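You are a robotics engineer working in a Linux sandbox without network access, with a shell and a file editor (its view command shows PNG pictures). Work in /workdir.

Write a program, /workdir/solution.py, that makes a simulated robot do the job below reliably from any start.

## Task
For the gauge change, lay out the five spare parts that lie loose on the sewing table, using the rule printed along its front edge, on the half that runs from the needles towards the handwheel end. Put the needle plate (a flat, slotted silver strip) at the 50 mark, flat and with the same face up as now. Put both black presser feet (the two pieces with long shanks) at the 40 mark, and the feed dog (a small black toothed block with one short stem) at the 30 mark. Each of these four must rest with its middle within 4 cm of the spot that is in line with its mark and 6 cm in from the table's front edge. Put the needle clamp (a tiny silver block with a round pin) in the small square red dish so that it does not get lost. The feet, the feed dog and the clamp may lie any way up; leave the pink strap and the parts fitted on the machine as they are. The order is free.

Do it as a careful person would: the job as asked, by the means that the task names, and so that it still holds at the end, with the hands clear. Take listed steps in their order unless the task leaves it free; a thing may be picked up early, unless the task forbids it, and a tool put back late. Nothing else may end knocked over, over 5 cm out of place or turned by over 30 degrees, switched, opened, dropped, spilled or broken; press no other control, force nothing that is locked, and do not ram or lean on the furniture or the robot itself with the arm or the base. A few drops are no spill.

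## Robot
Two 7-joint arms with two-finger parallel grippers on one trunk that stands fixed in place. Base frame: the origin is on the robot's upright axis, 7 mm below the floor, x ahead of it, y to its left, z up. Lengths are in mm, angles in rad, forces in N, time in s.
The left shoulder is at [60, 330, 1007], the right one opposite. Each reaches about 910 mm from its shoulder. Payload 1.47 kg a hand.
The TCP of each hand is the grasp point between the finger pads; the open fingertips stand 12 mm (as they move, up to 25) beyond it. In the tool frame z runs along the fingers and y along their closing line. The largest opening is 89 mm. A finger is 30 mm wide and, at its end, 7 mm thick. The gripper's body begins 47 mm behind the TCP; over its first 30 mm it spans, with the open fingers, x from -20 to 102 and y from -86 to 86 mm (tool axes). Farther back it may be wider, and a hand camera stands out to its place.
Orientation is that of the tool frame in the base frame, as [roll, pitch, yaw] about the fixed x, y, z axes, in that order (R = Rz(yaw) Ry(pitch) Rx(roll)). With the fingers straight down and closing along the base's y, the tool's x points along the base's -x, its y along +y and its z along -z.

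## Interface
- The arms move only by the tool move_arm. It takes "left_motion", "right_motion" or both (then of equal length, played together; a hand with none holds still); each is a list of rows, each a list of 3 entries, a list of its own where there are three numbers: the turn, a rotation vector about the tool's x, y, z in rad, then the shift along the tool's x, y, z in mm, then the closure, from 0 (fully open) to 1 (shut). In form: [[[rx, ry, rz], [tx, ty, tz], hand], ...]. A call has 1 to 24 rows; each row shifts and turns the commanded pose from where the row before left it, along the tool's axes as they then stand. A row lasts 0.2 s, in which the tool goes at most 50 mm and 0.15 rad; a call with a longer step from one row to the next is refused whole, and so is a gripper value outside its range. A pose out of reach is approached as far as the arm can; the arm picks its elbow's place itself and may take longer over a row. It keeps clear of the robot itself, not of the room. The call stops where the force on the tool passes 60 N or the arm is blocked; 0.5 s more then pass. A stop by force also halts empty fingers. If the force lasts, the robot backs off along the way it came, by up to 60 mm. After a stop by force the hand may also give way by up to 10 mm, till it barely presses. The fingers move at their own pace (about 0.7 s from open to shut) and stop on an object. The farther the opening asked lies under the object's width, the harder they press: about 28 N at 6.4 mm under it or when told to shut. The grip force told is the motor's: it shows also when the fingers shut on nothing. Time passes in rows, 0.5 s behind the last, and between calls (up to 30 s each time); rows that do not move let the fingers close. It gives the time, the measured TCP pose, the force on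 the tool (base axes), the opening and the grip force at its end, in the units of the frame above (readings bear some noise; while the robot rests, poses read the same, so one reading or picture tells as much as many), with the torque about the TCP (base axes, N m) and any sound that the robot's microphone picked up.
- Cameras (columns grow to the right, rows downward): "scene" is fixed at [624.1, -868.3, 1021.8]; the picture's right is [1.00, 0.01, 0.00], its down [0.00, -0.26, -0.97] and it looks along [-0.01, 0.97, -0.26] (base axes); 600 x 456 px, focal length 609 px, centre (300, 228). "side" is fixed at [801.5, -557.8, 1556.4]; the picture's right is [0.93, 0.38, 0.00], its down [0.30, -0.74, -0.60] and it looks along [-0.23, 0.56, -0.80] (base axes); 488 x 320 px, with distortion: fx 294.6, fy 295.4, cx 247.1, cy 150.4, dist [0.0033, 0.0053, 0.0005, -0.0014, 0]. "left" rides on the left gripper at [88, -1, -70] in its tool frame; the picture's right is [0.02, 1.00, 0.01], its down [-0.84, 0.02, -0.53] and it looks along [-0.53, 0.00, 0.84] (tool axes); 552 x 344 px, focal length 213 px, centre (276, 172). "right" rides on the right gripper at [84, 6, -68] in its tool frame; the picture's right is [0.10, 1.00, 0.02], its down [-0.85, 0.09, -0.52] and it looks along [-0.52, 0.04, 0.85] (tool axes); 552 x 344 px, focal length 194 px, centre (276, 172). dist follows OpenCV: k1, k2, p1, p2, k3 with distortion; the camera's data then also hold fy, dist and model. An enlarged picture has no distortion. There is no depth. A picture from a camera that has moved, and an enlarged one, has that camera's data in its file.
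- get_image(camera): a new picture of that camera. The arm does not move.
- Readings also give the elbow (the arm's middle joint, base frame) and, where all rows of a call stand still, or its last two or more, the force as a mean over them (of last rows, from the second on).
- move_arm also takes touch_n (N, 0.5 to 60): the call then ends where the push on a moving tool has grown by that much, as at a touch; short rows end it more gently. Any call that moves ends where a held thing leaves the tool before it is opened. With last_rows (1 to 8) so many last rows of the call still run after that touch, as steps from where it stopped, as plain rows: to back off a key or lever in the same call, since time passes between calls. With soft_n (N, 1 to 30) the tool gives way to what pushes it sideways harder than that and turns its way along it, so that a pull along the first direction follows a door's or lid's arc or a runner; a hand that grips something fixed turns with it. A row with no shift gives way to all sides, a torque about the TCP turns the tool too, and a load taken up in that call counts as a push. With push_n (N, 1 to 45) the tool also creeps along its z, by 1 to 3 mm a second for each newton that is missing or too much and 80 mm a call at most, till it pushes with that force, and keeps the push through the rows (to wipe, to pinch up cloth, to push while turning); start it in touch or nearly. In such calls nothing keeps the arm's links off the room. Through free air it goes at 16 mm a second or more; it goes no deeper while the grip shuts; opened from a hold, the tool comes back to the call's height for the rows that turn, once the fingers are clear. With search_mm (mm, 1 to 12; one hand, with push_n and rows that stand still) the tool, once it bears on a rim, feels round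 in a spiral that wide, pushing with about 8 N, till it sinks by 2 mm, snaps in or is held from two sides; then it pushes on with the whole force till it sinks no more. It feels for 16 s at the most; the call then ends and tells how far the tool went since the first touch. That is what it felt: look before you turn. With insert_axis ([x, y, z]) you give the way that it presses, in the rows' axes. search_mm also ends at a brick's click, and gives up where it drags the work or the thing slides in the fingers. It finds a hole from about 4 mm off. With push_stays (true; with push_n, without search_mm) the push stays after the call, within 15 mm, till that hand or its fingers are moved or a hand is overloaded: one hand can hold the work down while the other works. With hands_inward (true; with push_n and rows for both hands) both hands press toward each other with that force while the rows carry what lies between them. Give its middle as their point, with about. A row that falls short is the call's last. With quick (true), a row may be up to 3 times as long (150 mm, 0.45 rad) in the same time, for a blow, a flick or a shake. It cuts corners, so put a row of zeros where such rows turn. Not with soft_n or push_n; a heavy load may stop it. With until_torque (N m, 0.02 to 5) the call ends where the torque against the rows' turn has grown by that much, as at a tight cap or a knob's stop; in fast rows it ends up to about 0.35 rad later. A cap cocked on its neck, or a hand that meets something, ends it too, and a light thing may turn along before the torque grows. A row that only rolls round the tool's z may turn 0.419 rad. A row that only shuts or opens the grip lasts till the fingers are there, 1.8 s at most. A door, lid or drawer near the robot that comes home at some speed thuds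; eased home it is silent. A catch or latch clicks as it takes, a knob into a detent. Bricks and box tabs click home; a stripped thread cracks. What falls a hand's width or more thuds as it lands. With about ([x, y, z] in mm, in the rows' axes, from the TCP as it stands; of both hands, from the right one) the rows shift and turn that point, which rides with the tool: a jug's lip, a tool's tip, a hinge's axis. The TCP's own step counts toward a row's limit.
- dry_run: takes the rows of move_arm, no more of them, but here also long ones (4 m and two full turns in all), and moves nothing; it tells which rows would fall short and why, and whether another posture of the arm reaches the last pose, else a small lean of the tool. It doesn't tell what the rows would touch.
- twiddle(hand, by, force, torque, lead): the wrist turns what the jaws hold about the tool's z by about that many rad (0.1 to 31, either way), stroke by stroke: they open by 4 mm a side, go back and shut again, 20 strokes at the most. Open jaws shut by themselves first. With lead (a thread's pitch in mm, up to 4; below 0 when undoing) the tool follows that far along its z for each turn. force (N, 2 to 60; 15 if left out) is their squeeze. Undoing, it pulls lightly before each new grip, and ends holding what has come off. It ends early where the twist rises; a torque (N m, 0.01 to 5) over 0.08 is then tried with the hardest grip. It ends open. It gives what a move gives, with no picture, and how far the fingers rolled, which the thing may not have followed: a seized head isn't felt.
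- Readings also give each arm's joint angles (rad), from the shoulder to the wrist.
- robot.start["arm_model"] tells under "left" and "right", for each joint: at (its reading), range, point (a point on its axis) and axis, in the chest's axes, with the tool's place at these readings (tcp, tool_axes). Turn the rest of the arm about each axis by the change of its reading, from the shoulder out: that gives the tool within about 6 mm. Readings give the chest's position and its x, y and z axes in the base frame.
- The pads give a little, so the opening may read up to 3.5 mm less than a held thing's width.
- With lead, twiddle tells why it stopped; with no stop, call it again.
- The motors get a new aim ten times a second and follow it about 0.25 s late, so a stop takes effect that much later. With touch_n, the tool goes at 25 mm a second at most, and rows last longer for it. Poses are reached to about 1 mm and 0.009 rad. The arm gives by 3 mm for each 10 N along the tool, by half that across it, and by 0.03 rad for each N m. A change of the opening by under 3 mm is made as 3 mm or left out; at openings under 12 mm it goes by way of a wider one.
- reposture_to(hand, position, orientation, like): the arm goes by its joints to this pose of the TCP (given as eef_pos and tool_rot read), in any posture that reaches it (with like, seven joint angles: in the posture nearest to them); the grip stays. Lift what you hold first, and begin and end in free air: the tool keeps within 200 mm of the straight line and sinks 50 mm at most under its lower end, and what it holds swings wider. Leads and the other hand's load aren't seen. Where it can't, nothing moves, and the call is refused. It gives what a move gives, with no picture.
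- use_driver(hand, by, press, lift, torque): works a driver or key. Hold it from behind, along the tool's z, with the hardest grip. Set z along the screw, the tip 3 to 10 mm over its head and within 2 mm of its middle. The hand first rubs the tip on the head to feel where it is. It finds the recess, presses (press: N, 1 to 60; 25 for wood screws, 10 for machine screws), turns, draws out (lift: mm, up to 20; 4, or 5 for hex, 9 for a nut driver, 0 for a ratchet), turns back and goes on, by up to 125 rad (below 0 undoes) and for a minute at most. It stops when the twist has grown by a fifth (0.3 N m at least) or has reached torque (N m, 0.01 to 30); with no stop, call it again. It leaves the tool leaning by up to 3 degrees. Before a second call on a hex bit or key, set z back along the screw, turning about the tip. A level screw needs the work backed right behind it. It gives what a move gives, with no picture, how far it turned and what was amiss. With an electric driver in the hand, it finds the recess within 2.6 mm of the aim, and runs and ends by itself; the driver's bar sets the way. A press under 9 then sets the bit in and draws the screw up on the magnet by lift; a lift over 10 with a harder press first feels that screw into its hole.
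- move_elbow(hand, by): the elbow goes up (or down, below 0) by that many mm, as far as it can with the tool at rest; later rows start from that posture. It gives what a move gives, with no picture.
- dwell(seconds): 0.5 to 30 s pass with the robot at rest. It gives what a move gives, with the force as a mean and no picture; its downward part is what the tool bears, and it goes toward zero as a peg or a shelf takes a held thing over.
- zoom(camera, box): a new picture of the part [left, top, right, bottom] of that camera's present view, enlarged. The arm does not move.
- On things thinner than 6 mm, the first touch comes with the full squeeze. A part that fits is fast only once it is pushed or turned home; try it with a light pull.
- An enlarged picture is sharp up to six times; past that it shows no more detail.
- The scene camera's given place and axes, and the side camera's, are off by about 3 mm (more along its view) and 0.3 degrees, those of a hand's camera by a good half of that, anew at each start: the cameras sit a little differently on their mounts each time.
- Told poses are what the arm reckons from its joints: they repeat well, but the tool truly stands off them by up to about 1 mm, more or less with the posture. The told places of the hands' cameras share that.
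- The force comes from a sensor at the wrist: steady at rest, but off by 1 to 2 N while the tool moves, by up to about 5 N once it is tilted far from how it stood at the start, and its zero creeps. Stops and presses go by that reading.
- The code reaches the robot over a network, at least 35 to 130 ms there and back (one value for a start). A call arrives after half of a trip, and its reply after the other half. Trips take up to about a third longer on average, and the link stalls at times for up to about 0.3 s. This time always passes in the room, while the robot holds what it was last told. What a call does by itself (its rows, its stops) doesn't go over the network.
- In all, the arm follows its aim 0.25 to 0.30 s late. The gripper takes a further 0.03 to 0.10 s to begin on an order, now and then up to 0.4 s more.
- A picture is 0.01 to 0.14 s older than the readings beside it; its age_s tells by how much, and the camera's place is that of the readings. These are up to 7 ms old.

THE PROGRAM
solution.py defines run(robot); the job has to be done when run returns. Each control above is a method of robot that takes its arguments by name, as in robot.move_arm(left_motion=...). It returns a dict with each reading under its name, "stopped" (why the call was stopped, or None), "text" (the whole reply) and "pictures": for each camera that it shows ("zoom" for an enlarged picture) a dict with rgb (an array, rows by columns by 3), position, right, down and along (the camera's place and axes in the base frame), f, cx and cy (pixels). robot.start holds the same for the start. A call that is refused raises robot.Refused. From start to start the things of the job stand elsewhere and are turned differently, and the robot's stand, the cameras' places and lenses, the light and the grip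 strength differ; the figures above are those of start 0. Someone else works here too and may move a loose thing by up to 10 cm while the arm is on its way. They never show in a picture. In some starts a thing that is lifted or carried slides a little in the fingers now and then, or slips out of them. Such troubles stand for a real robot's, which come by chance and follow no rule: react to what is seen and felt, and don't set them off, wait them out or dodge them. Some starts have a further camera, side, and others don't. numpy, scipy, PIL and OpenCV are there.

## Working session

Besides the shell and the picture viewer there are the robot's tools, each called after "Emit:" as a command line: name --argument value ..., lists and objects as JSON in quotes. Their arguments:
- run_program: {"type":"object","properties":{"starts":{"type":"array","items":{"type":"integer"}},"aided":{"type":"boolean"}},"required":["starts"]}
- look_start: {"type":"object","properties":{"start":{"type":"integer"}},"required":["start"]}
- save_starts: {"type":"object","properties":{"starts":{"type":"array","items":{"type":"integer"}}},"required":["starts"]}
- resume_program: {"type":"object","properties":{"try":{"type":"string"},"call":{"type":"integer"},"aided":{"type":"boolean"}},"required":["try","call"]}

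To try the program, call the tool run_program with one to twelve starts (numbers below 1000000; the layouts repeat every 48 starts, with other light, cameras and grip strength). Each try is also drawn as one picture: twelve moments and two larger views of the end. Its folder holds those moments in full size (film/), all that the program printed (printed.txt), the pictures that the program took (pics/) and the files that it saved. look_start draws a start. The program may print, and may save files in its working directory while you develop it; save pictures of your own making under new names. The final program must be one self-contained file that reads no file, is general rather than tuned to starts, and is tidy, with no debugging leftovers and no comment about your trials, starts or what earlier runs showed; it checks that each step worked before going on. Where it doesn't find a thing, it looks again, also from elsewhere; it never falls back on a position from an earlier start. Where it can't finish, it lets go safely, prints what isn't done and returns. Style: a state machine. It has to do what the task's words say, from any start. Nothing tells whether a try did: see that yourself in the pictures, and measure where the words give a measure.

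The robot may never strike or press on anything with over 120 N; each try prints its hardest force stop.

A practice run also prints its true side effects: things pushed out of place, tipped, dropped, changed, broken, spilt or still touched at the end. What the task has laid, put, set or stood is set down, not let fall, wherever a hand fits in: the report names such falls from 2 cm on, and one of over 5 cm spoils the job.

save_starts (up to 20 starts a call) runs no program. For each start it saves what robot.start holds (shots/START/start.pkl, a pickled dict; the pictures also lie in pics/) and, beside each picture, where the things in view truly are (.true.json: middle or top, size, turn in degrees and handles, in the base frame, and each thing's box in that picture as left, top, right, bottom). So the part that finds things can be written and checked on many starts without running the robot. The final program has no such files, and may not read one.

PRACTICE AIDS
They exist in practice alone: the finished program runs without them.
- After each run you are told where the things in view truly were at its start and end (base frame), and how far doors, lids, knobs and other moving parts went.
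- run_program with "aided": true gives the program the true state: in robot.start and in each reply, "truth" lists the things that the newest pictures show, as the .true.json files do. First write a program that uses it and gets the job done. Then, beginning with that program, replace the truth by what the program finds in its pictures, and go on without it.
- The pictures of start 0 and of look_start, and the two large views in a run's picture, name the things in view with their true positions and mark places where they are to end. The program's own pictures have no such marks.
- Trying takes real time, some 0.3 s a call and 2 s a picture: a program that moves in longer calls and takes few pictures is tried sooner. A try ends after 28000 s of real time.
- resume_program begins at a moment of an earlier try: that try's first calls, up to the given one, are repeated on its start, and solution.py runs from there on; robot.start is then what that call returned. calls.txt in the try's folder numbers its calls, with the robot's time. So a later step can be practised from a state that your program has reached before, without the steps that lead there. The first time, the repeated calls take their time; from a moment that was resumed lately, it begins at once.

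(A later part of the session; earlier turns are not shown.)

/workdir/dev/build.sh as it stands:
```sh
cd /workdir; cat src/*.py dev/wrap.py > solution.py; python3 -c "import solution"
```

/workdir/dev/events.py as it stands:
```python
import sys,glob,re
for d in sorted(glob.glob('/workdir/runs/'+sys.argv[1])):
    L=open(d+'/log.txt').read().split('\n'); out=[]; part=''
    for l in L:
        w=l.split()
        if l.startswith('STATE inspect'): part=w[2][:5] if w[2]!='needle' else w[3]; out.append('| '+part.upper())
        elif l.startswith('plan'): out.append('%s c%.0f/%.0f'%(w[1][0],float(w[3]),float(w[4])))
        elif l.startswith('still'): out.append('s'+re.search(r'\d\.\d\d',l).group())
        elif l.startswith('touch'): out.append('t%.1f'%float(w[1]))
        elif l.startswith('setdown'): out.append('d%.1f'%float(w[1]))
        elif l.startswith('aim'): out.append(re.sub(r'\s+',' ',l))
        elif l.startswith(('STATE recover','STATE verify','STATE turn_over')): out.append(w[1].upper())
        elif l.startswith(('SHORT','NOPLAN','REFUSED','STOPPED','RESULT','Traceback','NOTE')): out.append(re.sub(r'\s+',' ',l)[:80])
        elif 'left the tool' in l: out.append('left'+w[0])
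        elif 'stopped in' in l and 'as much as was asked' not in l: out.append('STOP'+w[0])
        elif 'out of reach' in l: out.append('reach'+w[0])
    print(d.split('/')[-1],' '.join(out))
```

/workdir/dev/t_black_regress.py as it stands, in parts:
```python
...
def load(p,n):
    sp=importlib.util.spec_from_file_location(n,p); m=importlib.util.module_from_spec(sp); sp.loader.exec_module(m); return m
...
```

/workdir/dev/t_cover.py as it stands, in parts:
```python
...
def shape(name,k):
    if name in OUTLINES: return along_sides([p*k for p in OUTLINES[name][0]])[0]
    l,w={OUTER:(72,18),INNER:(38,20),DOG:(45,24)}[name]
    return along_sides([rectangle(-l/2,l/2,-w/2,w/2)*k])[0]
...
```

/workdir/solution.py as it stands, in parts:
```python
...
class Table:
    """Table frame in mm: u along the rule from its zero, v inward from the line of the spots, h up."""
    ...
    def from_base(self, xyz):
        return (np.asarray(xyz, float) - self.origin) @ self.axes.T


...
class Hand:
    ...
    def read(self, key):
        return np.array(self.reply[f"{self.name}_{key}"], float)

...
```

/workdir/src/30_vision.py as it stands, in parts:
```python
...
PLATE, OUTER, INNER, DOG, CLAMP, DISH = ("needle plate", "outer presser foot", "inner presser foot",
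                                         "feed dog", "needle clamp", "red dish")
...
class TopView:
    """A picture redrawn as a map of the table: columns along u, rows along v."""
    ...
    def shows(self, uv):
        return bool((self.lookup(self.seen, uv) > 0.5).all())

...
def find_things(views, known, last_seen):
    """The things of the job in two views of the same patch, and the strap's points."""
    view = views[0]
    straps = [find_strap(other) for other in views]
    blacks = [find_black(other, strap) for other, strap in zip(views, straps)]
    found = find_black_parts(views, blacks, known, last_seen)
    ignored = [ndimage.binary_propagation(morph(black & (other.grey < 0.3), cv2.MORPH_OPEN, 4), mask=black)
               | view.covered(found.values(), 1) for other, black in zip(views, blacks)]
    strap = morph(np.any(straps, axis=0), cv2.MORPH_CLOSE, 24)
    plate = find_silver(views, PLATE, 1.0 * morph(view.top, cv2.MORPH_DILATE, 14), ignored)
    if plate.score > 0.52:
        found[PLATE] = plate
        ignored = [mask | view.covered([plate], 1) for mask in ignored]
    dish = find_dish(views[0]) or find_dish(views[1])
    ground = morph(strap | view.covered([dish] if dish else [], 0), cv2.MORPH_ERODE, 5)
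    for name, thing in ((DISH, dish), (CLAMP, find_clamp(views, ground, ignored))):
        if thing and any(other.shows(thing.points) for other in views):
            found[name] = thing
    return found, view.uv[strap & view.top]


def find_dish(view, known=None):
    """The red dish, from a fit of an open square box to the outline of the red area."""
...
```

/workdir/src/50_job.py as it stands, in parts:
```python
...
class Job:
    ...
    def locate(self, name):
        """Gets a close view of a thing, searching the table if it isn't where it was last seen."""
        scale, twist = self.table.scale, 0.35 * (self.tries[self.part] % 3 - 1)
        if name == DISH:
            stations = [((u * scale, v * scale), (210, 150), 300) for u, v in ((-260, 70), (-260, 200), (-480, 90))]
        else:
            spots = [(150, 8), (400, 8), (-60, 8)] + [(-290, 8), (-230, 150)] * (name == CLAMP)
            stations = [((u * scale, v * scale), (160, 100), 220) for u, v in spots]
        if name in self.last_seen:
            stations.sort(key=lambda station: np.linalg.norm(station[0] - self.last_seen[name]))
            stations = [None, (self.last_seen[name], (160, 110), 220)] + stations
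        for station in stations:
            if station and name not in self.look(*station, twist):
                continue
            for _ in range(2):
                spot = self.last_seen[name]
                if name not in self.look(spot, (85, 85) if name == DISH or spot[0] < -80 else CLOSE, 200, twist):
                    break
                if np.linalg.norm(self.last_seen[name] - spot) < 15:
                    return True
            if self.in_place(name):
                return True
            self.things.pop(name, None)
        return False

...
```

View /tmp/m41.png

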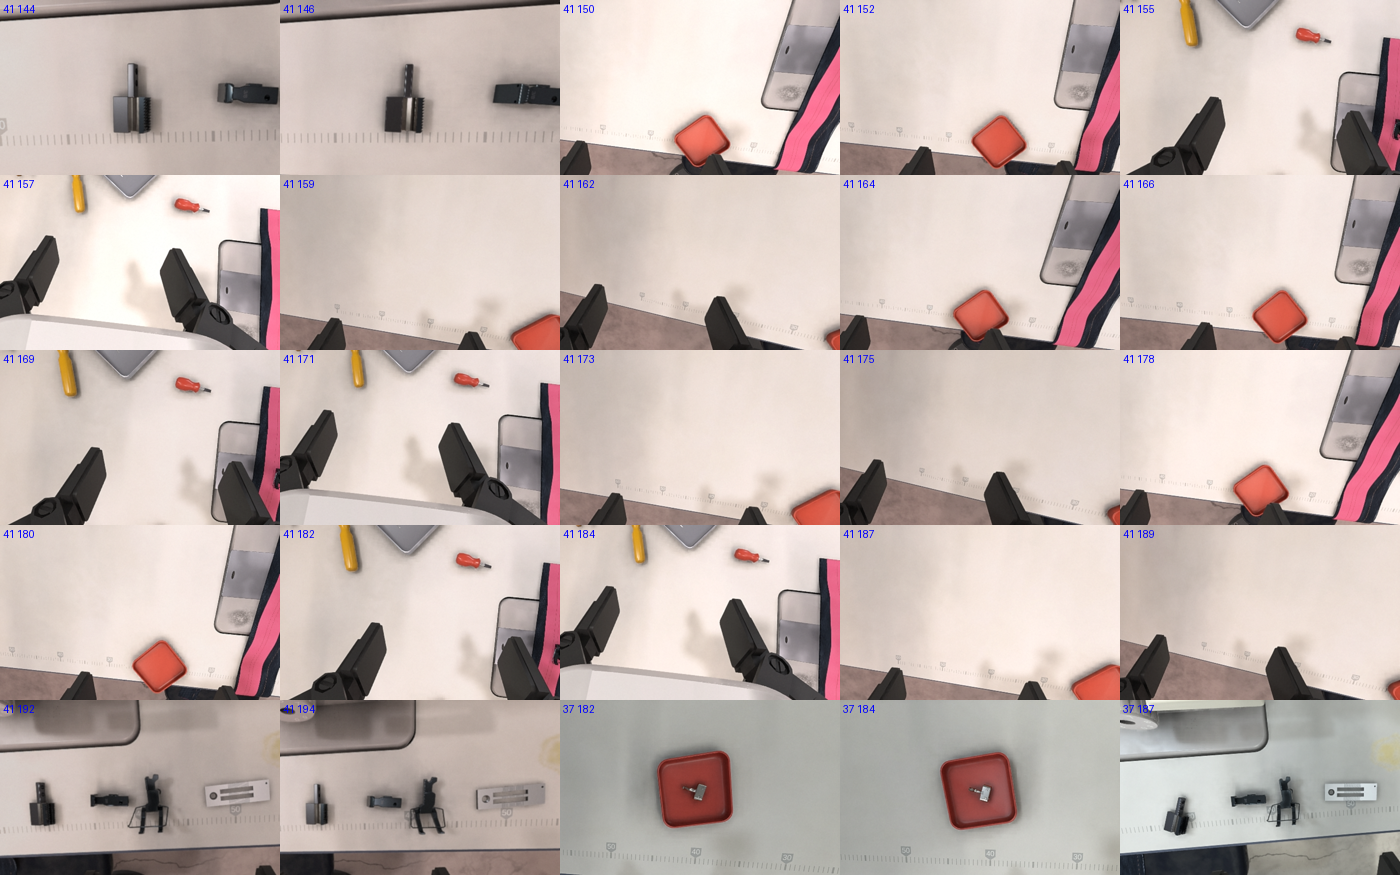

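```bash
cd /workdir && cat > dev/t_41.py <<'EOF'
import sys, json, numpy as np
from PIL import Image
sys.path.insert(0,'/workdir')
import solution as S
a,b=np.array([643,-261,797.]),np.array([621,-470,797.]); d=(b-a); sc=np.linalg.norm(d)/200; d/=np.linalg.norm(d)
T=S.Table(a-300*sc*d,np.arctan2(d[0],-d[1]),sc)
def pic(n):
    p={k:np.array(v) if isinstance(v,list) else v for k,v in json.load(open(f'runs/025_start41/pics/{n:03d}_zoom.json')).items()}
    p['rgb']=np.array(Image.open(f'runs/025_start41/pics/{n:03d}_zoom.png').convert('RGB')); p['hidden']=np.zeros(p['rgb'].shape[:2],np.uint8); return p
print('true',T.from_base([677,265,800]).round())
for ns,spot in (((150,152),(-260,70)),((159,162),(-480,90))):
    views=[S.TopView(T,pic(n),np.multiply(spot,sc),(210,150)) for n in ns]
    for v in views:
        t=S.find_dish(v); print(ns,t and (t.middle.round(),round(t.score,1),t.points.min(0).round(),v.corner.round(),v.shows(t.points)))
    print('  found',{k:t.middle.round() for k,t in S.find_things(views,{},{})[0].items()})
EOF
python3 dev/t_41.py; python3 - <<'EOF'
p='/workdir/src/30_vision.py'; s=open(p).read()
old='''        if thing and any(other.shows(thing.points) for other in views):
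            found[name] = thing
'''
new='''        if thing and any(other.shows(thing.points) for other in views):
            found[name] = thing
    # A dish that is only partly in view still tells where to look next.
    if dish and DISH not in known:
        found[DISH] = dish
'''
assert old in s; open(p,'w').write(s.replace(old,new))
p='/workdir/src/50_job.py'; s=open(p).read()
old='''            stations = [((u * scale, v * scale), (210, 150), 300) for u, v in ((-260, 70), (-260, 200), (-480, 90))]
'''
new='''            stations = [((u * scale, v * scale), (210, 165), 300) for v in (55, 200) for u in (-270, -490)]
'''
assert old in s; open(p,'w').write(s.replace(old,new))
EOF
sh dev/build.sh; echo AFTER; python3 dev/t_41.py | grep found
```

```text
true [-211.  -21.    3.]
(150, 152) (array([-212.,  -21.]), np.float64(40.9), array([-269.,  -78.]), array([-483.,  -76.]), False)
(150, 152) (array([-210.,  -20.]), np.float64(40.5), array([-267.,  -77.]), array([-483.,  -76.]), False)
  found {'inner presser foot': array([-176.,  -49.])}
(159, 162) None
(159, 162) None
  found {}
AFTER
  found {'inner presser foot': array([-176.,  -49.]), 'red dish': array([-212.,  -21.])}
  found {}
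```

```bash
cd /workdir && grep -n -A2 "only partly in view" src/30_vision.py && grep -n "(210, 165)" src/50_job.py && sh dev/build.sh && ls runs | tail -3
```

```text
287:    # A dish that is only partly in view still tells where to look next.
288-    if dish and DISH not in known:
289-        found[DISH] = dish
263:            stations = [((u * scale, v * scale), (210, 165), 300) for v in (55, 200) for u in (-270, -490)]
025_start45
025_start46
025_start47
```

Emit:
run_program --starts '[41,94]' --aided true

```text
start 41: the program ran to its end; ended at 342 s after 160 calls; force stops 0; side effects: none; picture: runs/026_start41/film.png
truly, at the start (base frame, mm): three eighths needle plate middle [634.0, -178.0, 799.0], turned 178.0 degrees; 50 cm mark of the table rule top [621.0, -470.0, 798.0], turned -96.0 degrees; three eighths outer presser foot middle [704.0, -108.0, 806.0], turned -94.0 degrees; 40 cm mark of the table rule top [632.0, -365.0, 798.0], turned -96.0 degrees; three eighths inner presser foot middle [683.0, -105.0, 814.0], turned -97.0 degrees; three eighths feed dog middle [681.0, -29.0, 802.0], turned -89.0 degrees; 30 cm mark of the table rule top [643.0, -261.0, 798.0], turned -96.0 degrees; three eighths needle clamp middle [716.0, 2.0, 801.0], turned -30.0 degrees; screw dish top [677.0, 265.0, 802.0], turned -141.0 degrees; reverse lever middle [741.0, -362.0, 870.0], turned to -0.0 degrees (shut 0.0, open 24.0); bobbin winder lever middle [792.0, -335.0, 1036.0], turned to 0.0 degrees (shut 0.0, open 25.0); handwheel middle [787.0, -414.0, 966.0], turned to 0.0 degrees (shut 0.0, open 360.0); stitch length dial middle [734.0, -263.0, 851.0], turned to 0.0 degrees (shut -192.0, open 135.0); winder spindle middle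 [798.0, -308.0, 1033.0], turned to 0.0 degrees (shut 0.0, open 360.0); three eighths presser foot sole middle [678.0, -104.0, 812.0], turned to 27.0 degrees (shut -4.0, open 27.0); speed knob middle [767.0, -548.0, 823.0], turned to 0.0 degrees (shut -70.0, open 70.0)
truly, at the end (base frame, mm): three eighths needle plate middle [624.0, -471.0, 799.0], turned 178.0 degrees; 50 cm mark of the table rule top [621.0, -470.0, 798.0], turned -96.0 degrees; three eighths outer presser foot middle [638.0, -383.0, 806.0], turned -96.0 degrees; 40 cm mark of the table rule top [632.0, -365.0, 798.0], turned -96.0 degrees; three eighths inner presser foot middle [636.0, -342.0, 806.0], turned 151.0 degrees; three eighths feed dog middle [642.0, -259.0, 802.0], turned -104.0 degrees; 30 cm mark of the table rule top [643.0, -261.0, 798.0], turned -96.0 degrees; three eighths needle clamp middle [677.0, 264.0, 805.0], turned -7.0 degrees; screw dish top [677.0, 265.0, 802.0], turned -141.0 degrees; three eighths presser foot sole middle [612.0, -378.0, 812.0], turned to 26.8 degrees (shut -4.0, open 27.0); reverse lever middle [741.0, -362.0, 870.0], turned to -0.0 degrees (shut 0.0, open 24.0); handwheel middle [787.0, -414.0, 966.0], turned to 0.0 degrees (shut 0.0, open 360.0); bobbin winder lever middle [792.0, -335.0, 1036.0], turned to 0.0 degrees (shut 0.0, open 25.0); screw dish middle [677.0, 265.0, 805.0], turned -141.0 degrees; speed knob middle [767.0, -548.0, 823.0], turned to 0.0 degrees (shut -70.0, open 70.0); winder spindle middle [798.0, -308.0, 1033.0], turned to 0.0 degrees (shut 0.0, open 360.0)
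truly, parts that move: reverse lever turns from 0 (shut) to 24 (open) degrees: -0 at the start, -0 to -0 on the way, -0 at the end; bobbin winder lever turns from 0 (shut) to 25 (open) degrees: 0 at the start, 0 to 0 on the way, 0 at the end; handwheel turns from 0 (shut) to 360 (open) degrees: 0 at the start, 0 to 0 on the way, 0 at the end; stitch length dial turns from -192 (shut) to 135 (open) degrees: 0 at the start, 0 to 0 on the way, 0 at the end; winder spindle turns from 0 (shut) to 360 (open) degrees: 0 at the start, 0 to 0 on the way, 0 at the end; three eighths presser foot sole turns from -4 (shut) to 27 (open) degrees: 27 at the start, 26.7 to 27 on the way, 26.8 at the end; speed knob turns from -70 (shut) to 70 (open) degrees: 0 at the start, 0 to 0 on the way, 0 at the end; power switch turns from -13 (shut) to 13 (open) degrees: -13 at the start, -13 to -13 on the way, -13 at the end
All five parts are laid out.

start 94: the program ran to its end; ended at 374 s after 174 calls; force stops 0; side effects: none; picture: runs/026_start94/film.png
truly, at the start (base frame, mm): three eighths needle plate middle [536.0, 454.0, 800.0], turned -50.0 degrees; 50 cm mark of the table rule top [755.0, 205.0, 798.0], turned -49.0 degrees; three eighths outer presser foot middle [546.0, 511.0, 807.0], turned -47.0 degrees; 40 cm mark of the table rule top [686.0, 283.0, 798.0], turned -49.0 degrees; three eighths inner presser foot middle [529.0, 497.0, 814.0], turned -50.0 degrees; three eighths feed dog middle [473.0, 547.0, 803.0], turned -42.0 degrees; 30 cm mark of the table rule top [616.0, 362.0, 798.0], turned -49.0 degrees; three eighths needle clamp middle [474.0, 594.0, 802.0], turned 17.0 degrees; screw dish top [344.0, 891.0, 802.0], turned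 -91.0 degrees; lamp key middle [543.0, 604.0, 939.0], slid to -0.0 (shut 0.0, open 3.0); stitch key middle [529.0, 621.0, 939.0], slid to -0.0 (shut 0.0, open 3.0); thread take-up link middle [514.0, 656.0, 995.0], turned to 0.0 degrees (shut 0.0, open 52.0); right tension knob middle [488.0, 652.0, 924.0], turned to 0.0 degrees (shut -120.0, open 120.0); three eighths presser foot sole middle [525.0, 495.0, 812.0], turned to 27.0 degrees (shut -4.0, open 27.0); left tension knob middle [463.0, 681.0, 916.0], turned to 0.0 degrees (shut -120.0, open 120.0); stitch length dial middle [680.0, 428.0, 851.0], turned to 0.0 degrees (shut -192.0, open 135.0)
truly, at the end (base frame, mm): three eighths needle plate middle [752.0, 210.0, 800.0], turned -170.0 degrees; 50 cm mark of the table rule top [755.0, 205.0, 798.0], turned -49.0 degrees; three eighths outer presser foot middle [702.0, 274.0, 807.0], turned -38.0 degrees; 40 cm mark of the table rule top [686.0, 283.0, 798.0], turned -49.0 degrees; three eighths inner presser foot middle [672.0, 301.0, 806.0], turned 11.0 degrees; three eighths feed dog middle [616.0, 365.0, 803.0], turned -47.0 degrees; 30 cm mark of the table rule top [616.0, 362.0, 798.0], turned -49.0 degrees; three eighths needle clamp middle [346.0, 891.0, 806.0], turned 9.0 degrees; screw dish top [345.0, 891.0, 802.0], turned -91.0 degrees; lamp key middle [543.0, 604.0, 939.0], slid to -0.0 (shut 0.0, open 3.0); stitch key middle [529.0, 621.0, 939.0], slid to -0.0 (shut 0.0, open 3.0); right tension knob middle [488.0, 652.0, 924.0], turned to 0.0 degrees (shut -120.0, open 120.0); thread take-up link middle [514.0, 656.0, 995.0], turned to 0.0 degrees (shut 0.0, open 52.0); left tension knob middle [463.0, 681.0, 916.0], turned to 0.0 degrees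 (shut -120.0, open 120.0); denim strap middle [394.0, 617.0, 712.0], its own corners [[143.0, 507.0, 545.0], [180.0, 441.0, 545.0], [673.0, 789.0, 800.0], [625.0, 848.0, 800.0]], 79% lying open; stitch length dial middle [680.0, 428.0, 851.0], turned to 0.0 degrees (shut -192.0, open 135.0)
truly, parts that move: lamp key slides from 0 (shut) to 3 (open) mm: -0 at the start, -0 to -0 on the way, -0 at the end; stitch key slides from 0 (shut) to 3 (open) mm: -0 at the start, -0 to -0 on the way, -0 at the end; thread take-up link turns from 0 (shut) to 52 (open) degrees: 0 at the start, 0 to 0 on the way, 0 at the end; right tension knob turns from -120 (shut) to 120 (open) degrees: 0 at the start, 0 to 0 on the way, 0 at the end; three eighths presser foot sole turns from -4 (shut) to 27 (open) degrees: 27 at the start, 26.8 to 27 on the way, 26.9 at the end; left tension knob turns from -120 (shut) to 120 (open) degrees: 0 at the start, 0 to 0 on the way, 0 at the end; stitch length dial turns from -192 (shut) to 135 (open) degrees: 0 at the start, 0 to 0 on the way, 0 at the end; reverse lever turns from 0 (shut) to 24 (open) degrees: -0 at the start, -0 to -0 on the way, -0 at the end
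The needle plate didn't arrive (slipped); taking it up again.
All five parts are laid out.
```

```bash
cd /workdir && python3 dev/events.py '026*' | cut -c1-600
```

```text
026_start41 | PLATE r c0/0 s0.78 t2.7 d2.8 | OUTER r c1/1 s0.93 t2.7 d4.5 | INNER r c0/0 s0.47 t2.4 d3.3 | FEED r c1/1 s1.00 t4.9 d4.6 | CLAMP l c5/5 s0.54 t2.7 aim [0.4 2.3] d2.7 VERIFY RESULT OK plate 3 outer 19 inner 23 dog 2 clamp 1 calls 160
026_start94 SHORT [-3. 0.6 0. ] 0.16 [0.1 0.1] | PLATE l c2/2 s0.86 t-0.6 left#40 RECOVER | PLATE l c2/2 s0.77 t-0.9 d-0.2 | OUTER l c1/1 s0.90 t-0.7 d0.3 | INNER l c0/0 s0.68 t-1.0 d-0.4 | FEED l c1/1 s0.99 t0.1 d-0.1 | CLAMP l c4/4 s0.45 t0.6 aim [-1.8 2.5] d0.9 VERIFY SHORT [1.7 2. 2.7] 0.44 [ 0.2 -0.1] RESULT OK plate 6 outer 18 inner 23 dog 3 clamp 1 calls 174
```

```bash
cd /workdir && python3 dev/final.py && python3 -c "import solution" && cp solution.py dev/final_v3.py && md5sum solution.py && diff dev/final_v2.py solution.py; grep -nE "truth|pickle|open\(|_LOG" solution.py
```

```text
1293 lines; longest 123
595119d06228e079b361a7e17d102e27  solution.py
617a618,620
>     # A dish that is only partly in view still tells where to look next.
>     if dish and DISH not in known:
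>         found[DISH] = dish
1100c1103
<             stations = [((u * scale, v * scale), (210, 150), 300) for u, v in ((-260, 70), (-260, 200), (-480, 90))]
---
>             stations = [((u * scale, v * scale), (210, 165), 300) for v in (55, 200) for u in (-270, -490)]
```

Emit:
run_program --starts '[100001,200009,300046,400003,500011,600030,700006,800041,900033,123456,654325,777788]'

```text
start 100001: the program ran to its end; ended at 338 s after 162 calls; force stops 0; side effects: none; picture: runs/027_start100001/film.png
truly, at the start (base frame, mm): three eighths needle plate middle [619.0, -102.0, 792.0], turned -103.0 degrees; 50 cm mark of the table rule top [639.0, -415.0, 790.0], turned -92.0 degrees; three eighths outer presser foot middle [695.0, -50.0, 799.0], turned -90.0 degrees; 40 cm mark of the table rule top [642.0, -310.0, 790.0], turned -92.0 degrees; three eighths inner presser foot middle [673.0, -49.0, 806.0], turned -93.0 degrees; three eighths feed dog middle [665.0, 26.0, 795.0], turned -85.0 degrees; 30 cm mark of the table rule top [645.0, -206.0, 790.0], turned -92.0 degrees; three eighths needle clamp middle [698.0, 59.0, 794.0], turned -26.0 degrees; screw dish top [700.0, 361.0, 794.0], turned -53.0 degrees; reverse lever middle [750.0, -299.0, 862.0], turned to -0.0 degrees (shut 0.0, open 24.0); bobbin winder lever middle [798.0, -269.0, 1027.0], turned to 0.0 degrees (shut 0.0, open 25.0); winder spindle middle [802.0, -241.0, 1025.0], turned to 0.0 degrees (shut 0.0, open 360.0); stitch length dial middle [736.0, -201.0, 843.0], turned to 0.0 degrees (shut -192.0, open 135.0); handwheel middle [800.0, -347.0, 957.0], turned to 0.0 degrees (shut 0.0, open 360.0); three eighths presser foot sole middle [668.0,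 -48.0, 804.0], turned to 27.0 degrees (shut -4.0, open 27.0); thread take-up link middle [769.0, 77.0, 986.0], turned to 0.0 degrees (shut 0.0, open 52.0)
truly, at the end (base frame, mm): three eighths needle plate middle [639.0, -416.0, 792.0], turned 166.0 degrees; 50 cm mark of the table rule top [639.0, -415.0, 790.0], turned -92.0 degrees; three eighths outer presser foot middle [649.0, -331.0, 799.0], turned -96.0 degrees; 40 cm mark of the table rule top [642.0, -310.0, 790.0], turned -92.0 degrees; three eighths inner presser foot middle [643.0, -285.0, 798.0], turned 167.0 degrees; three eighths feed dog middle [647.0, -204.0, 795.0], turned -101.0 degrees; 30 cm mark of the table rule top [645.0, -206.0, 790.0], turned -92.0 degrees; three eighths needle clamp middle [702.0, 359.0, 798.0], turned -26.0 degrees; screw dish top [700.0, 361.0, 794.0], turned -53.0 degrees; three eighths presser foot sole middle [623.0, -326.0, 804.0], turned to 26.9 degrees (shut -4.0, open 27.0); screw dish middle [700.0, 361.0, 797.0], turned -53.0 degrees; handwheel middle [800.0, -347.0, 957.0], turned to 0.0 degrees (shut 0.0, open 360.0); reverse lever middle [750.0, -299.0, 862.0], turned to -0.0 degrees (shut 0.0, open 24.0); speed knob middle [789.0, -481.0, 815.0], turned to 0.0 degrees (shut -70.0, open 70.0); power switch middle [793.0, -549.0, 831.0], turned to -13.0 degrees (shut -13.0, open 13.0); bobbin winder lever middle [798.0, -269.0, 1027.0], turned to 0.0 degrees (shut 0.0, open 25.0)
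truly, parts that move: reverse lever turns from 0 (shut) to 24 (open) degrees: -0 at the start, -0 to -0 on the way, -0 at the end; bobbin winder lever turns from 0 (shut) to 25 (open) degrees: 0 at the start, 0 to 0 on the way, 0 at the end; winder spindle turns from 0 (shut) to 360 (open) degrees: 0 at the start, 0 to 0 on the way, 0 at the end; stitch length dial turns from -192 (shut) to 135 (open) degrees: 0 at the start, 0 to 0 on the way, 0 at the end; handwheel turns from 0 (shut) to 360 (open) degrees: 0 at the start, 0 to 0 on the way, 0 at the end; three eighths presser foot sole turns from -4 (shut) to 27 (open) degrees: 27 at the start, 26.9 to 27 on the way, 26.9 at the end; thread take-up link turns from 0 (shut) to 52 (open) degrees: 0 at the start, 0 to 0 on the way, 0 at the end; speed knob turns from -70 (shut) to 70 (open) degrees: 0 at the start, 0 to 0 on the way, 0 at the end
All five parts are laid out.

start 200009: the program ran to its end; ended at 356 s after 174 calls; force stops 0; side effects: none; picture: runs/027_start200009/film.png
truly, at the start (base frame, mm): three eighths needle plate middle [634.0, -178.0, 799.0], turned 178.0 degrees; 50 cm mark of the table rule top [621.0, -470.0, 798.0], turned -96.0 degrees; three eighths outer presser foot middle [704.0, -108.0, 806.0], turned -94.0 degrees; 40 cm mark of the table rule top [632.0, -365.0, 798.0], turned -96.0 degrees; three eighths inner presser foot middle [683.0, -105.0, 814.0], turned -97.0 degrees; three eighths feed dog middle [681.0, -29.0, 802.0], turned -89.0 degrees; 30 cm mark of the table rule top [643.0, -261.0, 798.0], turned -96.0 degrees; three eighths needle clamp middle [716.0, 2.0, 801.0], turned -30.0 degrees; screw dish top [677.0, 265.0, 802.0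], turned -141.0 degrees; left tension knob middle [773.0, 68.0, 915.0], turned to 0.0 degrees (shut -120.0, open 120.0); right tension knob middle [769.0, 30.0, 924.0], turned to 0.0 degrees (shut -120.0, open 120.0); screw dish middle [677.0, 265.0, 805.0], turned -141.0 degrees; thread take-up link middle [788.0, 14.0, 995.0], turned to 0.0 degrees (shut 0.0, open 52.0); stitch key middle [773.0, -21.0, 939.0], slid to -0.0 (shut 0.0, open 3.0); lamp key middle [771.0, -43.0, 939.0], slid to -0.0 (shut 0.0, open 3.0); three eighths presser foot sole middle [678.0, -104.0, 812.0], turned to 27.0 degrees (shut -4.0, open 27.0)
truly, at the end (base frame, mm): three eighths needle plate middle [621.0, -469.0, 799.0], turned 177.0 degrees; 50 cm mark of the table rule top [621.0, -470.0, 798.0], turned -96.0 degrees; three eighths outer presser foot middle [637.0, -385.0, 806.0], turned -95.0 degrees; 40 cm mark of the table rule top [632.0, -365.0, 798.0], turned -96.0 degrees; three eighths inner presser foot middle [634.0, -343.0, 806.0], turned 162.0 degrees; three eighths feed dog middle [644.0, -259.0, 802.0], turned -104.0 degrees; 30 cm mark of the table rule top [643.0, -261.0, 798.0], turned -96.0 degrees; three eighths needle clamp middle [676.0, 267.0, 805.0], turned -30.0 degrees; screw dish top [678.0, 264.0, 802.0], turned -141.0 degrees; three eighths presser foot sole middle [611.0, -381.0, 812.0], turned to 27.0 degrees (shut -4.0, open 27.0); reverse lever middle [741.0, -362.0, 870.0], turned to -0.0 degrees (shut 0.0, open 24.0); handwheel middle [787.0, -414.0, 966.0], turned to 0.0 degrees (shut 0.0, open 360.0); bobbin winder lever middle [792.0, -335.0, 1036.0], turned to 0.0 degrees (shut 0.0, open 25.0); screw dish middle [678.0, 264.0, 805.0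], turned -141.0 degrees; winder spindle middle [798.0, -308.0, 1033.0], turned to 0.0 degrees (shut 0.0, open 360.0); power switch middle [766.0, -616.0, 839.0], turned to -13.0 degrees (shut -13.0, open 13.0)
truly, parts that move: left tension knob turns from -120 (shut) to 120 (open) degrees: 0 at the start, 0 to 0 on the way, 0 at the end; right tension knob turns from -120 (shut) to 120 (open) degrees: 0 at the start, 0 to 0 on the way, 0 at the end; thread take-up link turns from 0 (shut) to 52 (open) degrees: 0 at the start, 0 to 0 on the way, 0 at the end; stitch key slides from 0 (shut) to 3 (open) mm: -0 at the start, -0 to -0 on the way, -0 at the end; lamp key slides from 0 (shut) to 3 (open) mm: -0 at the start, -0 to -0 on the way, -0 at the end; three eighths presser foot sole turns from -4 (shut) to 27 (open) degrees: 27 at the start, 27 to 27 on the way, 27 at the end; bobbin winder lever turns from 0 (shut) to 25 (open) degrees: 0 at the start, 0 to 0 on the way, 0 at the end; winder spindle turns from 0 (shut) to 360 (open) degrees: 0 at the start, 0 to 0 on the way, 0 at the end
The needle plate didn't arrive (slipped); taking it up again.
The needle plate didn't arrive (slipped); taking it up again.
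All five parts are laid out.

start 300046: the program ran to its end; ended at 318 s after 148 calls; force stops 0; side effects: none; picture: runs/027_start300046/film.png
truly, at the start (base frame, mm): three eighths needle plate middle [536.0, 454.0, 800.0], turned -50.0 degrees; 50 cm mark of the table rule top [755.0, 205.0, 798.0], turned -49.0 degrees; three eighths outer presser foot middle [546.0, 511.0, 807.0], turned -47.0 degrees; 40 cm mark of the table rule top [686.0, 283.0, 798.0], turned -49.0 degrees; three eighths inner presser foot middle [529.0, 497.0, 814.0], turned -50.0 degrees; three eighths feed dog middle [473.0, 547.0, 803.0], turned -42.0 degrees; 30 cm mark of the table rule top [616.0, 362.0, 798.0], turned -49.0 degrees; three eighths needle clamp middle [474.0, 594.0, 802.0], turned 17.0 degrees; screw dish top [344.0, 891.0, 802.0], turned -91.0 degrees; thread take-up link middle [514.0, 656.0, 995.0], turned to 0.0 degrees (shut 0.0, open 52.0); stitch key middle [529.0, 621.0, 939.0], slid to -0.0 (shut 0.0, open 3.0); right tension knob middle [488.0, 652.0, 924.0], turned to 0.0 degrees (shut -120.0, open 120.0); lamp key middle [543.0, 604.0, 939.0], slid to -0.0 (shut 0.0, open 3.0); left tension knob middle [463.0, 681.0, 916.0], turned to 0.0 degrees (shut -120.0, open 120.0); quarter inch needle clamp middle [520.0, 697.0, 869.0], turned -49.0 degrees; three eighths presser foot sole middle [525.0, 495.0, 812.0], turned to 27.0 degrees (shut -4.0, open 27.0)
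truly, at the end (base frame, mm): three eighths needle plate middle [751.0, 208.0, 800.0], turned -170.0 degrees; 50 cm mark of the table rule top [755.0, 205.0, 798.0], turned -49.0 degrees; three eighths outer presser foot middle [701.0, 274.0, 807.0], turned -37.0 degrees; 40 cm mark of the table rule top [686.0, 283.0, 798.0], turned -49.0 degrees; three eighths inner presser foot middle [671.0, 303.0, 806.0], turned 7.0 degrees; three eighths feed dog middle [616.0, 364.0, 803.0], turned -47.0 degrees; 30 cm mark of the table rule top [616.0, 362.0, 798.0], turned -49.0 degrees; three eighths needle clamp middle [344.0, 891.0, 806.0], turned 18.0 degrees; screw dish top [344.0, 891.0, 802.0], turned -91.0 degrees; lamp key middle [543.0, 604.0, 939.0], slid to -0.0 (shut 0.0, open 3.0); stitch key middle [529.0, 621.0, 939.0], slid to -0.0 (shut 0.0, open 3.0); right tension knob middle [488.0, 652.0, 924.0], turned to 0.0 degrees (shut -120.0, open 120.0); thread take-up link middle [514.0, 656.0, 995.0], turned to 0.0 degrees (shut 0.0, open 52.0); left tension knob middle [463.0, 681.0, 916.0], turned to 0.0 degrees (shut -120.0, open 120.0); denim strap middle [394.0, 617.0, 712.0], its own corners [[143.0, 507.0, 545.0], [180.0, 441.0, 545.0], [673.0, 789.0, 800.0], [625.0, 847.0, 800.0]], 79% lying open; stitch length dial middle [680.0, 428.0, 851.0], turned to 0.0 degrees (shut -192.0, open 135.0)
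truly, parts that move: thread take-up link turns from 0 (shut) to 52 (open) degrees: 0 at the start, 0 to 0 on the way, 0 at the end; stitch key slides from 0 (shut) to 3 (open) mm: -0 at the start, -0 to -0 on the way, -0 at the end; right tension knob turns from -120 (shut) to 120 (open) degrees: 0 at the start, 0 to 0 on the way, 0 at the end; lamp key slides from 0 (shut) to 3 (open) mm: -0 at the start, -0 to -0 on the way, -0 at the end; left tension knob turns from -120 (shut) to 120 (open) degrees: 0 at the start, 0 to 0 on the way, 0 at the end; three eighths presser foot sole turns from -4 (shut) to 27 (open) degrees: 27 at the start, 25.8 to 27 on the way, 25.8 at the end; reverse lever turns from 0 (shut) to 24 (open) degrees: -0 at the start, -0 to -0 on the way, -0 at the end; stitch length dial turns from -192 (shut) to 135 (open) degrees: 0 at the start, 0 to 0 on the way, 0 at the end
All five parts are laid out.

start 400003: the program ran to its end; ended at 364 s after 165 calls; force stops 0; side effects: none; picture: runs/027_start400003/film.png
truly, at the start (base frame, mm): three eighths needle plate middle [656.0, 43.0, 719.0], turned 10.0 degrees; 50 cm mark of the table rule top [700.0, -207.0, 718.0], turned -84.0 degrees; three eighths outer presser foot middle [704.0, 124.0, 725.0], turned -82.0 degrees; 40 cm mark of the table rule top [689.0, -114.0, 718.0], turned -84.0 degrees; three eighths inner presser foot middle [685.0, 122.0, 732.0], turned -85.0 degrees; three eighths feed dog middle [668.0, 188.0, 722.0], turned -77.0 degrees; 30 cm mark of the table rule top [679.0, -21.0, 718.0], turned -84.0 degrees; three eighths needle clamp middle [693.0, 221.0, 721.0], turned -18.0 degrees; screw dish top [724.0, 468.0, 721.0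], turned -110.0 degrees; thread take-up link middle [754.0, 246.0, 893.0], turned to 0.0 degrees (shut 0.0, open 52.0); right tension knob middle [733.0, 256.0, 830.0], turned to 0.0 degrees (shut -120.0, open 120.0); left tension knob middle [730.0, 290.0, 823.0], turned to 0.0 degrees (shut -120.0, open 120.0); stitch key middle [747.0, 213.0, 844.0], slid to -0.0 (shut 0.0, open 3.0); lamp key middle [749.0, 193.0, 844.0], slid to -0.0 (shut 0.0, open 3.0); three eighths presser foot sole middle [680.0, 122.0, 731.0], turned to 27.0 degrees (shut -4.0, open 27.0); denim strap middle [639.0, 278.0, 644.0], its own corners [[390.0, 335.0, 509.0], [376.0, 269.0, 509.0], [936.0, 262.0, 719.0], [930.0, 329.0, 719.0]], 82% lying open
truly, at the end (base frame, mm): three eighths needle plate middle [700.0, -206.0, 719.0], turned 10.0 degrees; 50 cm mark of the table rule top [700.0, -207.0, 718.0], turned -84.0 degrees; three eighths outer presser foot middle [698.0, -136.0, 725.0], turned -103.0 degrees; 40 cm mark of the table rule top [689.0, -114.0, 718.0], turned -84.0 degrees; three eighths inner presser foot middle [687.0, -89.0, 725.0], turned -172.0 degrees; three eighths feed dog middle [679.0, -20.0, 722.0], turned -81.0 degrees; 30 cm mark of the table rule top [679.0, -21.0, 718.0], turned -84.0 degrees; three eighths needle clamp middle [722.0, 475.0, 725.0], turned 26.0 degrees; screw dish top [724.0, 468.0, 721.0], turned -110.0 degrees; screw dish middle [724.0, 468.0, 724.0], turned -110.0 degrees; left tension knob middle [730.0, 290.0, 823.0], turned to 0.0 degrees (shut -120.0, open 120.0); right tension knob middle [733.0, 256.0, 830.0], turned to 0.0 degrees (shut -120.0, open 120.0); denim strap middle [638.0, 278.0, 644.0], its own corners [[390.0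, 335.0, 509.0], [376.0, 269.0, 509.0], [934.0, 262.0, 719.0], [929.0, 329.0, 719.0]], 81% lying open; stitch key middle [747.0, 213.0, 844.0], slid to -0.0 (shut 0.0, open 3.0); quarter inch needle clamp middle [779.0, 273.0, 781.0], turned -84.0 degrees; lamp key middle [749.0, 193.0, 844.0], slid to -0.0 (shut 0.0, open 3.0)
truly, parts that move: thread take-up link turns from 0 (shut) to 52 (open) degrees: 0 at the start, 0 to 0 on the way, 0 at the end; right tension knob turns from -120 (shut) to 120 (open) degrees: 0 at the start, 0 to 0 on the way, 0 at the end; left tension knob turns from -120 (shut) to 120 (open) degrees: 0 at the start, 0 to 0 on the way, 0 at the end; stitch key slides from 0 (shut) to 3 (open) mm: -0 at the start, -0 to -0 on the way, -0 at the end; lamp key slides from 0 (shut) to 3 (open) mm: -0 at the start, -0 to -0 on the way, -0 at the end; three eighths presser foot sole turns from -4 (shut) to 27 (open) degrees: 27 at the start, 26.5 to 27 on the way, 26.5 at the end; bobbin winder lever turns from 0 (shut) to 25 (open) degrees: 0 at the start, 0 to 0 on the way, 0 at the end; winder spindle turns from 0 (shut) to 360 (open) degrees: 0 at the start, 0 to 0 on the way, 0 at the end
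All five parts are laid out.

start 500011: the program ran to its end; ended at 319 s after 147 calls; force stops 0; side effects: none; picture: runs/027_start500011/film.png
truly, at the start (base frame, mm): three eighths needle plate middle [677.0, -23.0, 731.0], turned -176.0 degrees; 50 cm mark of the table rule top [674.0, -298.0, 730.0], turned -85.0 degrees; three eighths outer presser foot middle [687.0, 44.0, 738.0], turned -84.0 degrees; 40 cm mark of the table rule top [666.0, -201.0, 730.0], turned -85.0 degrees; three eighths inner presser foot middle [667.0, 43.0, 745.0], turned -87.0 degrees; three eighths feed dog middle [652.0, 112.0, 734.0], turned -78.0 degrees; 30 cm mark of the table rule top [657.0, -105.0, 730.0], turned -85.0 degrees; three eighths needle clamp middle [679.0, 145.0, 733.0], turned -19.0 degrees; screw dish top [738.0, 475.0, 733.0], turned 99.0 degrees; bobbin winder lever middle [805.0, -146.0, 949.0], turned to 0.0 degrees (shut 0.0, open 25.0); winder spindle middle [807.0, -121.0, 947.0], turned to 0.0 degrees (shut 0.0, open 360.0); handwheel middle [815.0, -219.0, 885.0], turned to 0.0 degrees (shut 0.0, open 360.0); reverse lever middle [764.0, -180.0, 796.0], turned to -0.0 degrees (shut 0.0, open 24.0); stitch length dial middle [741.0, -91.0, 779.0], turned to 0.0 degrees (shut -192.0, open 135.0); speed knob middle [820.0, -343.0, 753.0], turned to 0.0 degrees (shut -70.0, open 70.0); three eighths presser foot sole middle [663.0, 43.0, 743.0], turned to 27.0 degrees (shut -4.0, open 27.0)
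truly, at the end (base frame, mm): three eighths needle plate middle [676.0, -298.0, 731.0], turned -176.0 degrees; 50 cm mark of the table rule top [674.0, -298.0, 730.0], turned -85.0 degrees; three eighths outer presser foot middle [674.0, -221.0, 738.0], turned -85.0 degrees; 40 cm mark of the table rule top [666.0, -201.0, 730.0], turned -85.0 degrees; three eighths inner presser foot middle [666.0, -179.0, 738.0], turned -174.0 degrees; three eighths feed dog middle [659.0, -104.0, 734.0], turned -83.0 degrees; 30 cm mark of the table rule top [657.0, -105.0, 730.0], turned -85.0 degrees; three eighths needle clamp middle [738.0, 475.0, 737.0], turned -19.0 degrees; screw dish top [738.0, 475.0, 733.0], turned 99.0 degrees; screw dish middle [738.0, 475.0, 736.0], turned 99.0 degrees; three eighths presser foot sole middle [650.0, -221.0, 743.0], turned to 26.7 degrees (shut -4.0, open 27.0); left tension knob middle [719.0, 215.0, 838.0], turned to 0.0 degrees (shut -120.0, open 120.0); right tension knob middle [722.0, 181.0, 846.0], turned to 0.0 degrees (shut -120.0, open 120.0); power switch middle [830.0, -405.0, 768.0], turned to -13.0 degrees (shut -13.0, open 13.0)
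truly, parts that move: bobbin winder lever turns from 0 (shut) to 25 (open) degrees: 0 at the start, 0 to 0 on the way, 0 at the end; winder spindle turns from 0 (shut) to 360 (open) degrees: 0 at the start, 0 to 0 on the way, 0 at the end; handwheel turns from 0 (shut) to 360 (open) degrees: 0 at the start, 0 to 0 on the way, 0 at the end; reverse lever turns from 0 (shut) to 24 (open) degrees: -0 at the start, -0 to -0 on the way, -0 at the end; stitch length dial turns from -192 (shut) to 135 (open) degrees: 0 at the start, 0 to 0 on the way, 0 at the end; speed knob turns from -70 (shut) to 70 (open) degrees: 0 at the start, 0 to 0 on the way, 0 at the end; three eighths presser foot sole turns from -4 (shut) to 27 (open) degrees: 27 at the start, 26.7 to 27 on the way, 26.7 at the end; left tension knob turns from -120 (shut) to 120 (open) degrees: 0 at the start, 0 to 0 on the way, 0 at the end
All five parts are laid out.

start 600030: the program ran to its end; ended at 322 s after 149 calls; force stops 0; side effects: none; picture: runs/027_start600030/film.png
truly, at the start (base frame, mm): three eighths needle plate middle [661.0, -56.0, 782.0], turned -22.0 degrees; 50 cm mark of the table rule top [705.0, -326.0, 780.0], turned -85.0 degrees; three eighths outer presser foot middle [719.0, 37.0, 788.0], turned -84.0 degrees; 40 cm mark of the table rule top [696.0, -224.0, 780.0], turned -85.0 degrees; three eighths inner presser foot middle [698.0, 36.0, 796.0], turned -87.0 degrees; three eighths feed dog middle [682.0, 109.0, 785.0], turned -78.0 degrees; 30 cm mark of the table rule top [687.0, -121.0, 780.0], turned -85.0 degrees; three eighths needle clamp middle [710.0, 145.0, 784.0], turned -19.0 degrees; screw dish top [728.0, 584.0, 784.0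], turned -27.0 degrees; thread take-up link middle [777.0, 170.0, 973.0], turned to 0.0 degrees (shut 0.0, open 52.0); left tension knob middle [752.0, 219.0, 895.0], turned to 0.0 degrees (shut -120.0, open 120.0); right tension knob middle [755.0, 182.0, 904.0], turned to 0.0 degrees (shut -120.0, open 120.0); stitch length dial middle [775.0, -106.0, 832.0], turned to 0.0 degrees (shut -192.0, open 135.0); three eighths presser foot sole middle [693.0, 36.0, 794.0], turned to 27.0 degrees (shut -4.0, open 27.0); stitch key middle [769.0, 134.0, 918.0], slid to -0.0 (shut 0.0, open 3.0); bobbin winder lever middle [844.0, -166.0, 1013.0], turned to 0.0 degrees (shut 0.0, open 25.0)
truly, at the end (base frame, mm): three eighths needle plate middle [705.0, -326.0, 782.0], turned -22.0 degrees; 50 cm mark of the table rule top [705.0, -326.0, 780.0], turned -85.0 degrees; three eighths outer presser foot middle [705.0, -241.0, 788.0], turned -84.0 degrees; 40 cm mark of the table rule top [696.0, -224.0, 780.0], turned -85.0 degrees; three eighths inner presser foot middle [696.0, -201.0, 788.0], turned 174.0 degrees; three eighths feed dog middle [690.0, -116.0, 785.0], turned -125.0 degrees; 30 cm mark of the table rule top [687.0, -121.0, 780.0], turned -85.0 degrees; screw dish top [728.0, 584.0, 784.0], turned -27.0 degrees; screw dish middle [728.0, 584.0, 788.0], turned -27.0 degrees; three eighths presser foot sole middle [679.0, -242.0, 794.0], turned to 26.2 degrees (shut -4.0, open 27.0); left tension knob middle [752.0, 219.0, 895.0], turned to 0.0 degrees (shut -120.0, open 120.0)
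truly, parts that move: thread take-up link turns from 0 (shut) to 52 (open) degrees: 0 at the start, 0 to 0 on the way, 0 at the end; left tension knob turns from -120 (shut) to 120 (open) degrees: 0 at the start, 0 to 0 on the way, 0 at the end; right tension knob turns from -120 (shut) to 120 (open) degrees: 0 at the start, 0 to 0 on the way, 0 at the end; stitch length dial turns from -192 (shut) to 135 (open) degrees: 0 at the start, 0 to 0 on the way, 0 at the end; three eighths presser foot sole turns from -4 (shut) to 27 (open) degrees: 27 at the start, 26.2 to 27 on the way, 26.2 at the end; stitch key slides from 0 (shut) to 3 (open) mm: -0 at the start, -0 to -0 on the way, -0 at the end; bobbin winder lever turns from 0 (shut) to 25 (open) degrees: 0 at the start, 0 to 0 on the way, 0 at the end; reverse lever turns from 0 (shut) to 24 (open) degrees: -0 at the start, -0 to -0 on the way, -0 at the end
All five parts are laid out.

start 700006: the program ran to its end; ended at 316 s after 147 calls; force stops 0; side effects: none; picture: runs/027_start700006/film.png
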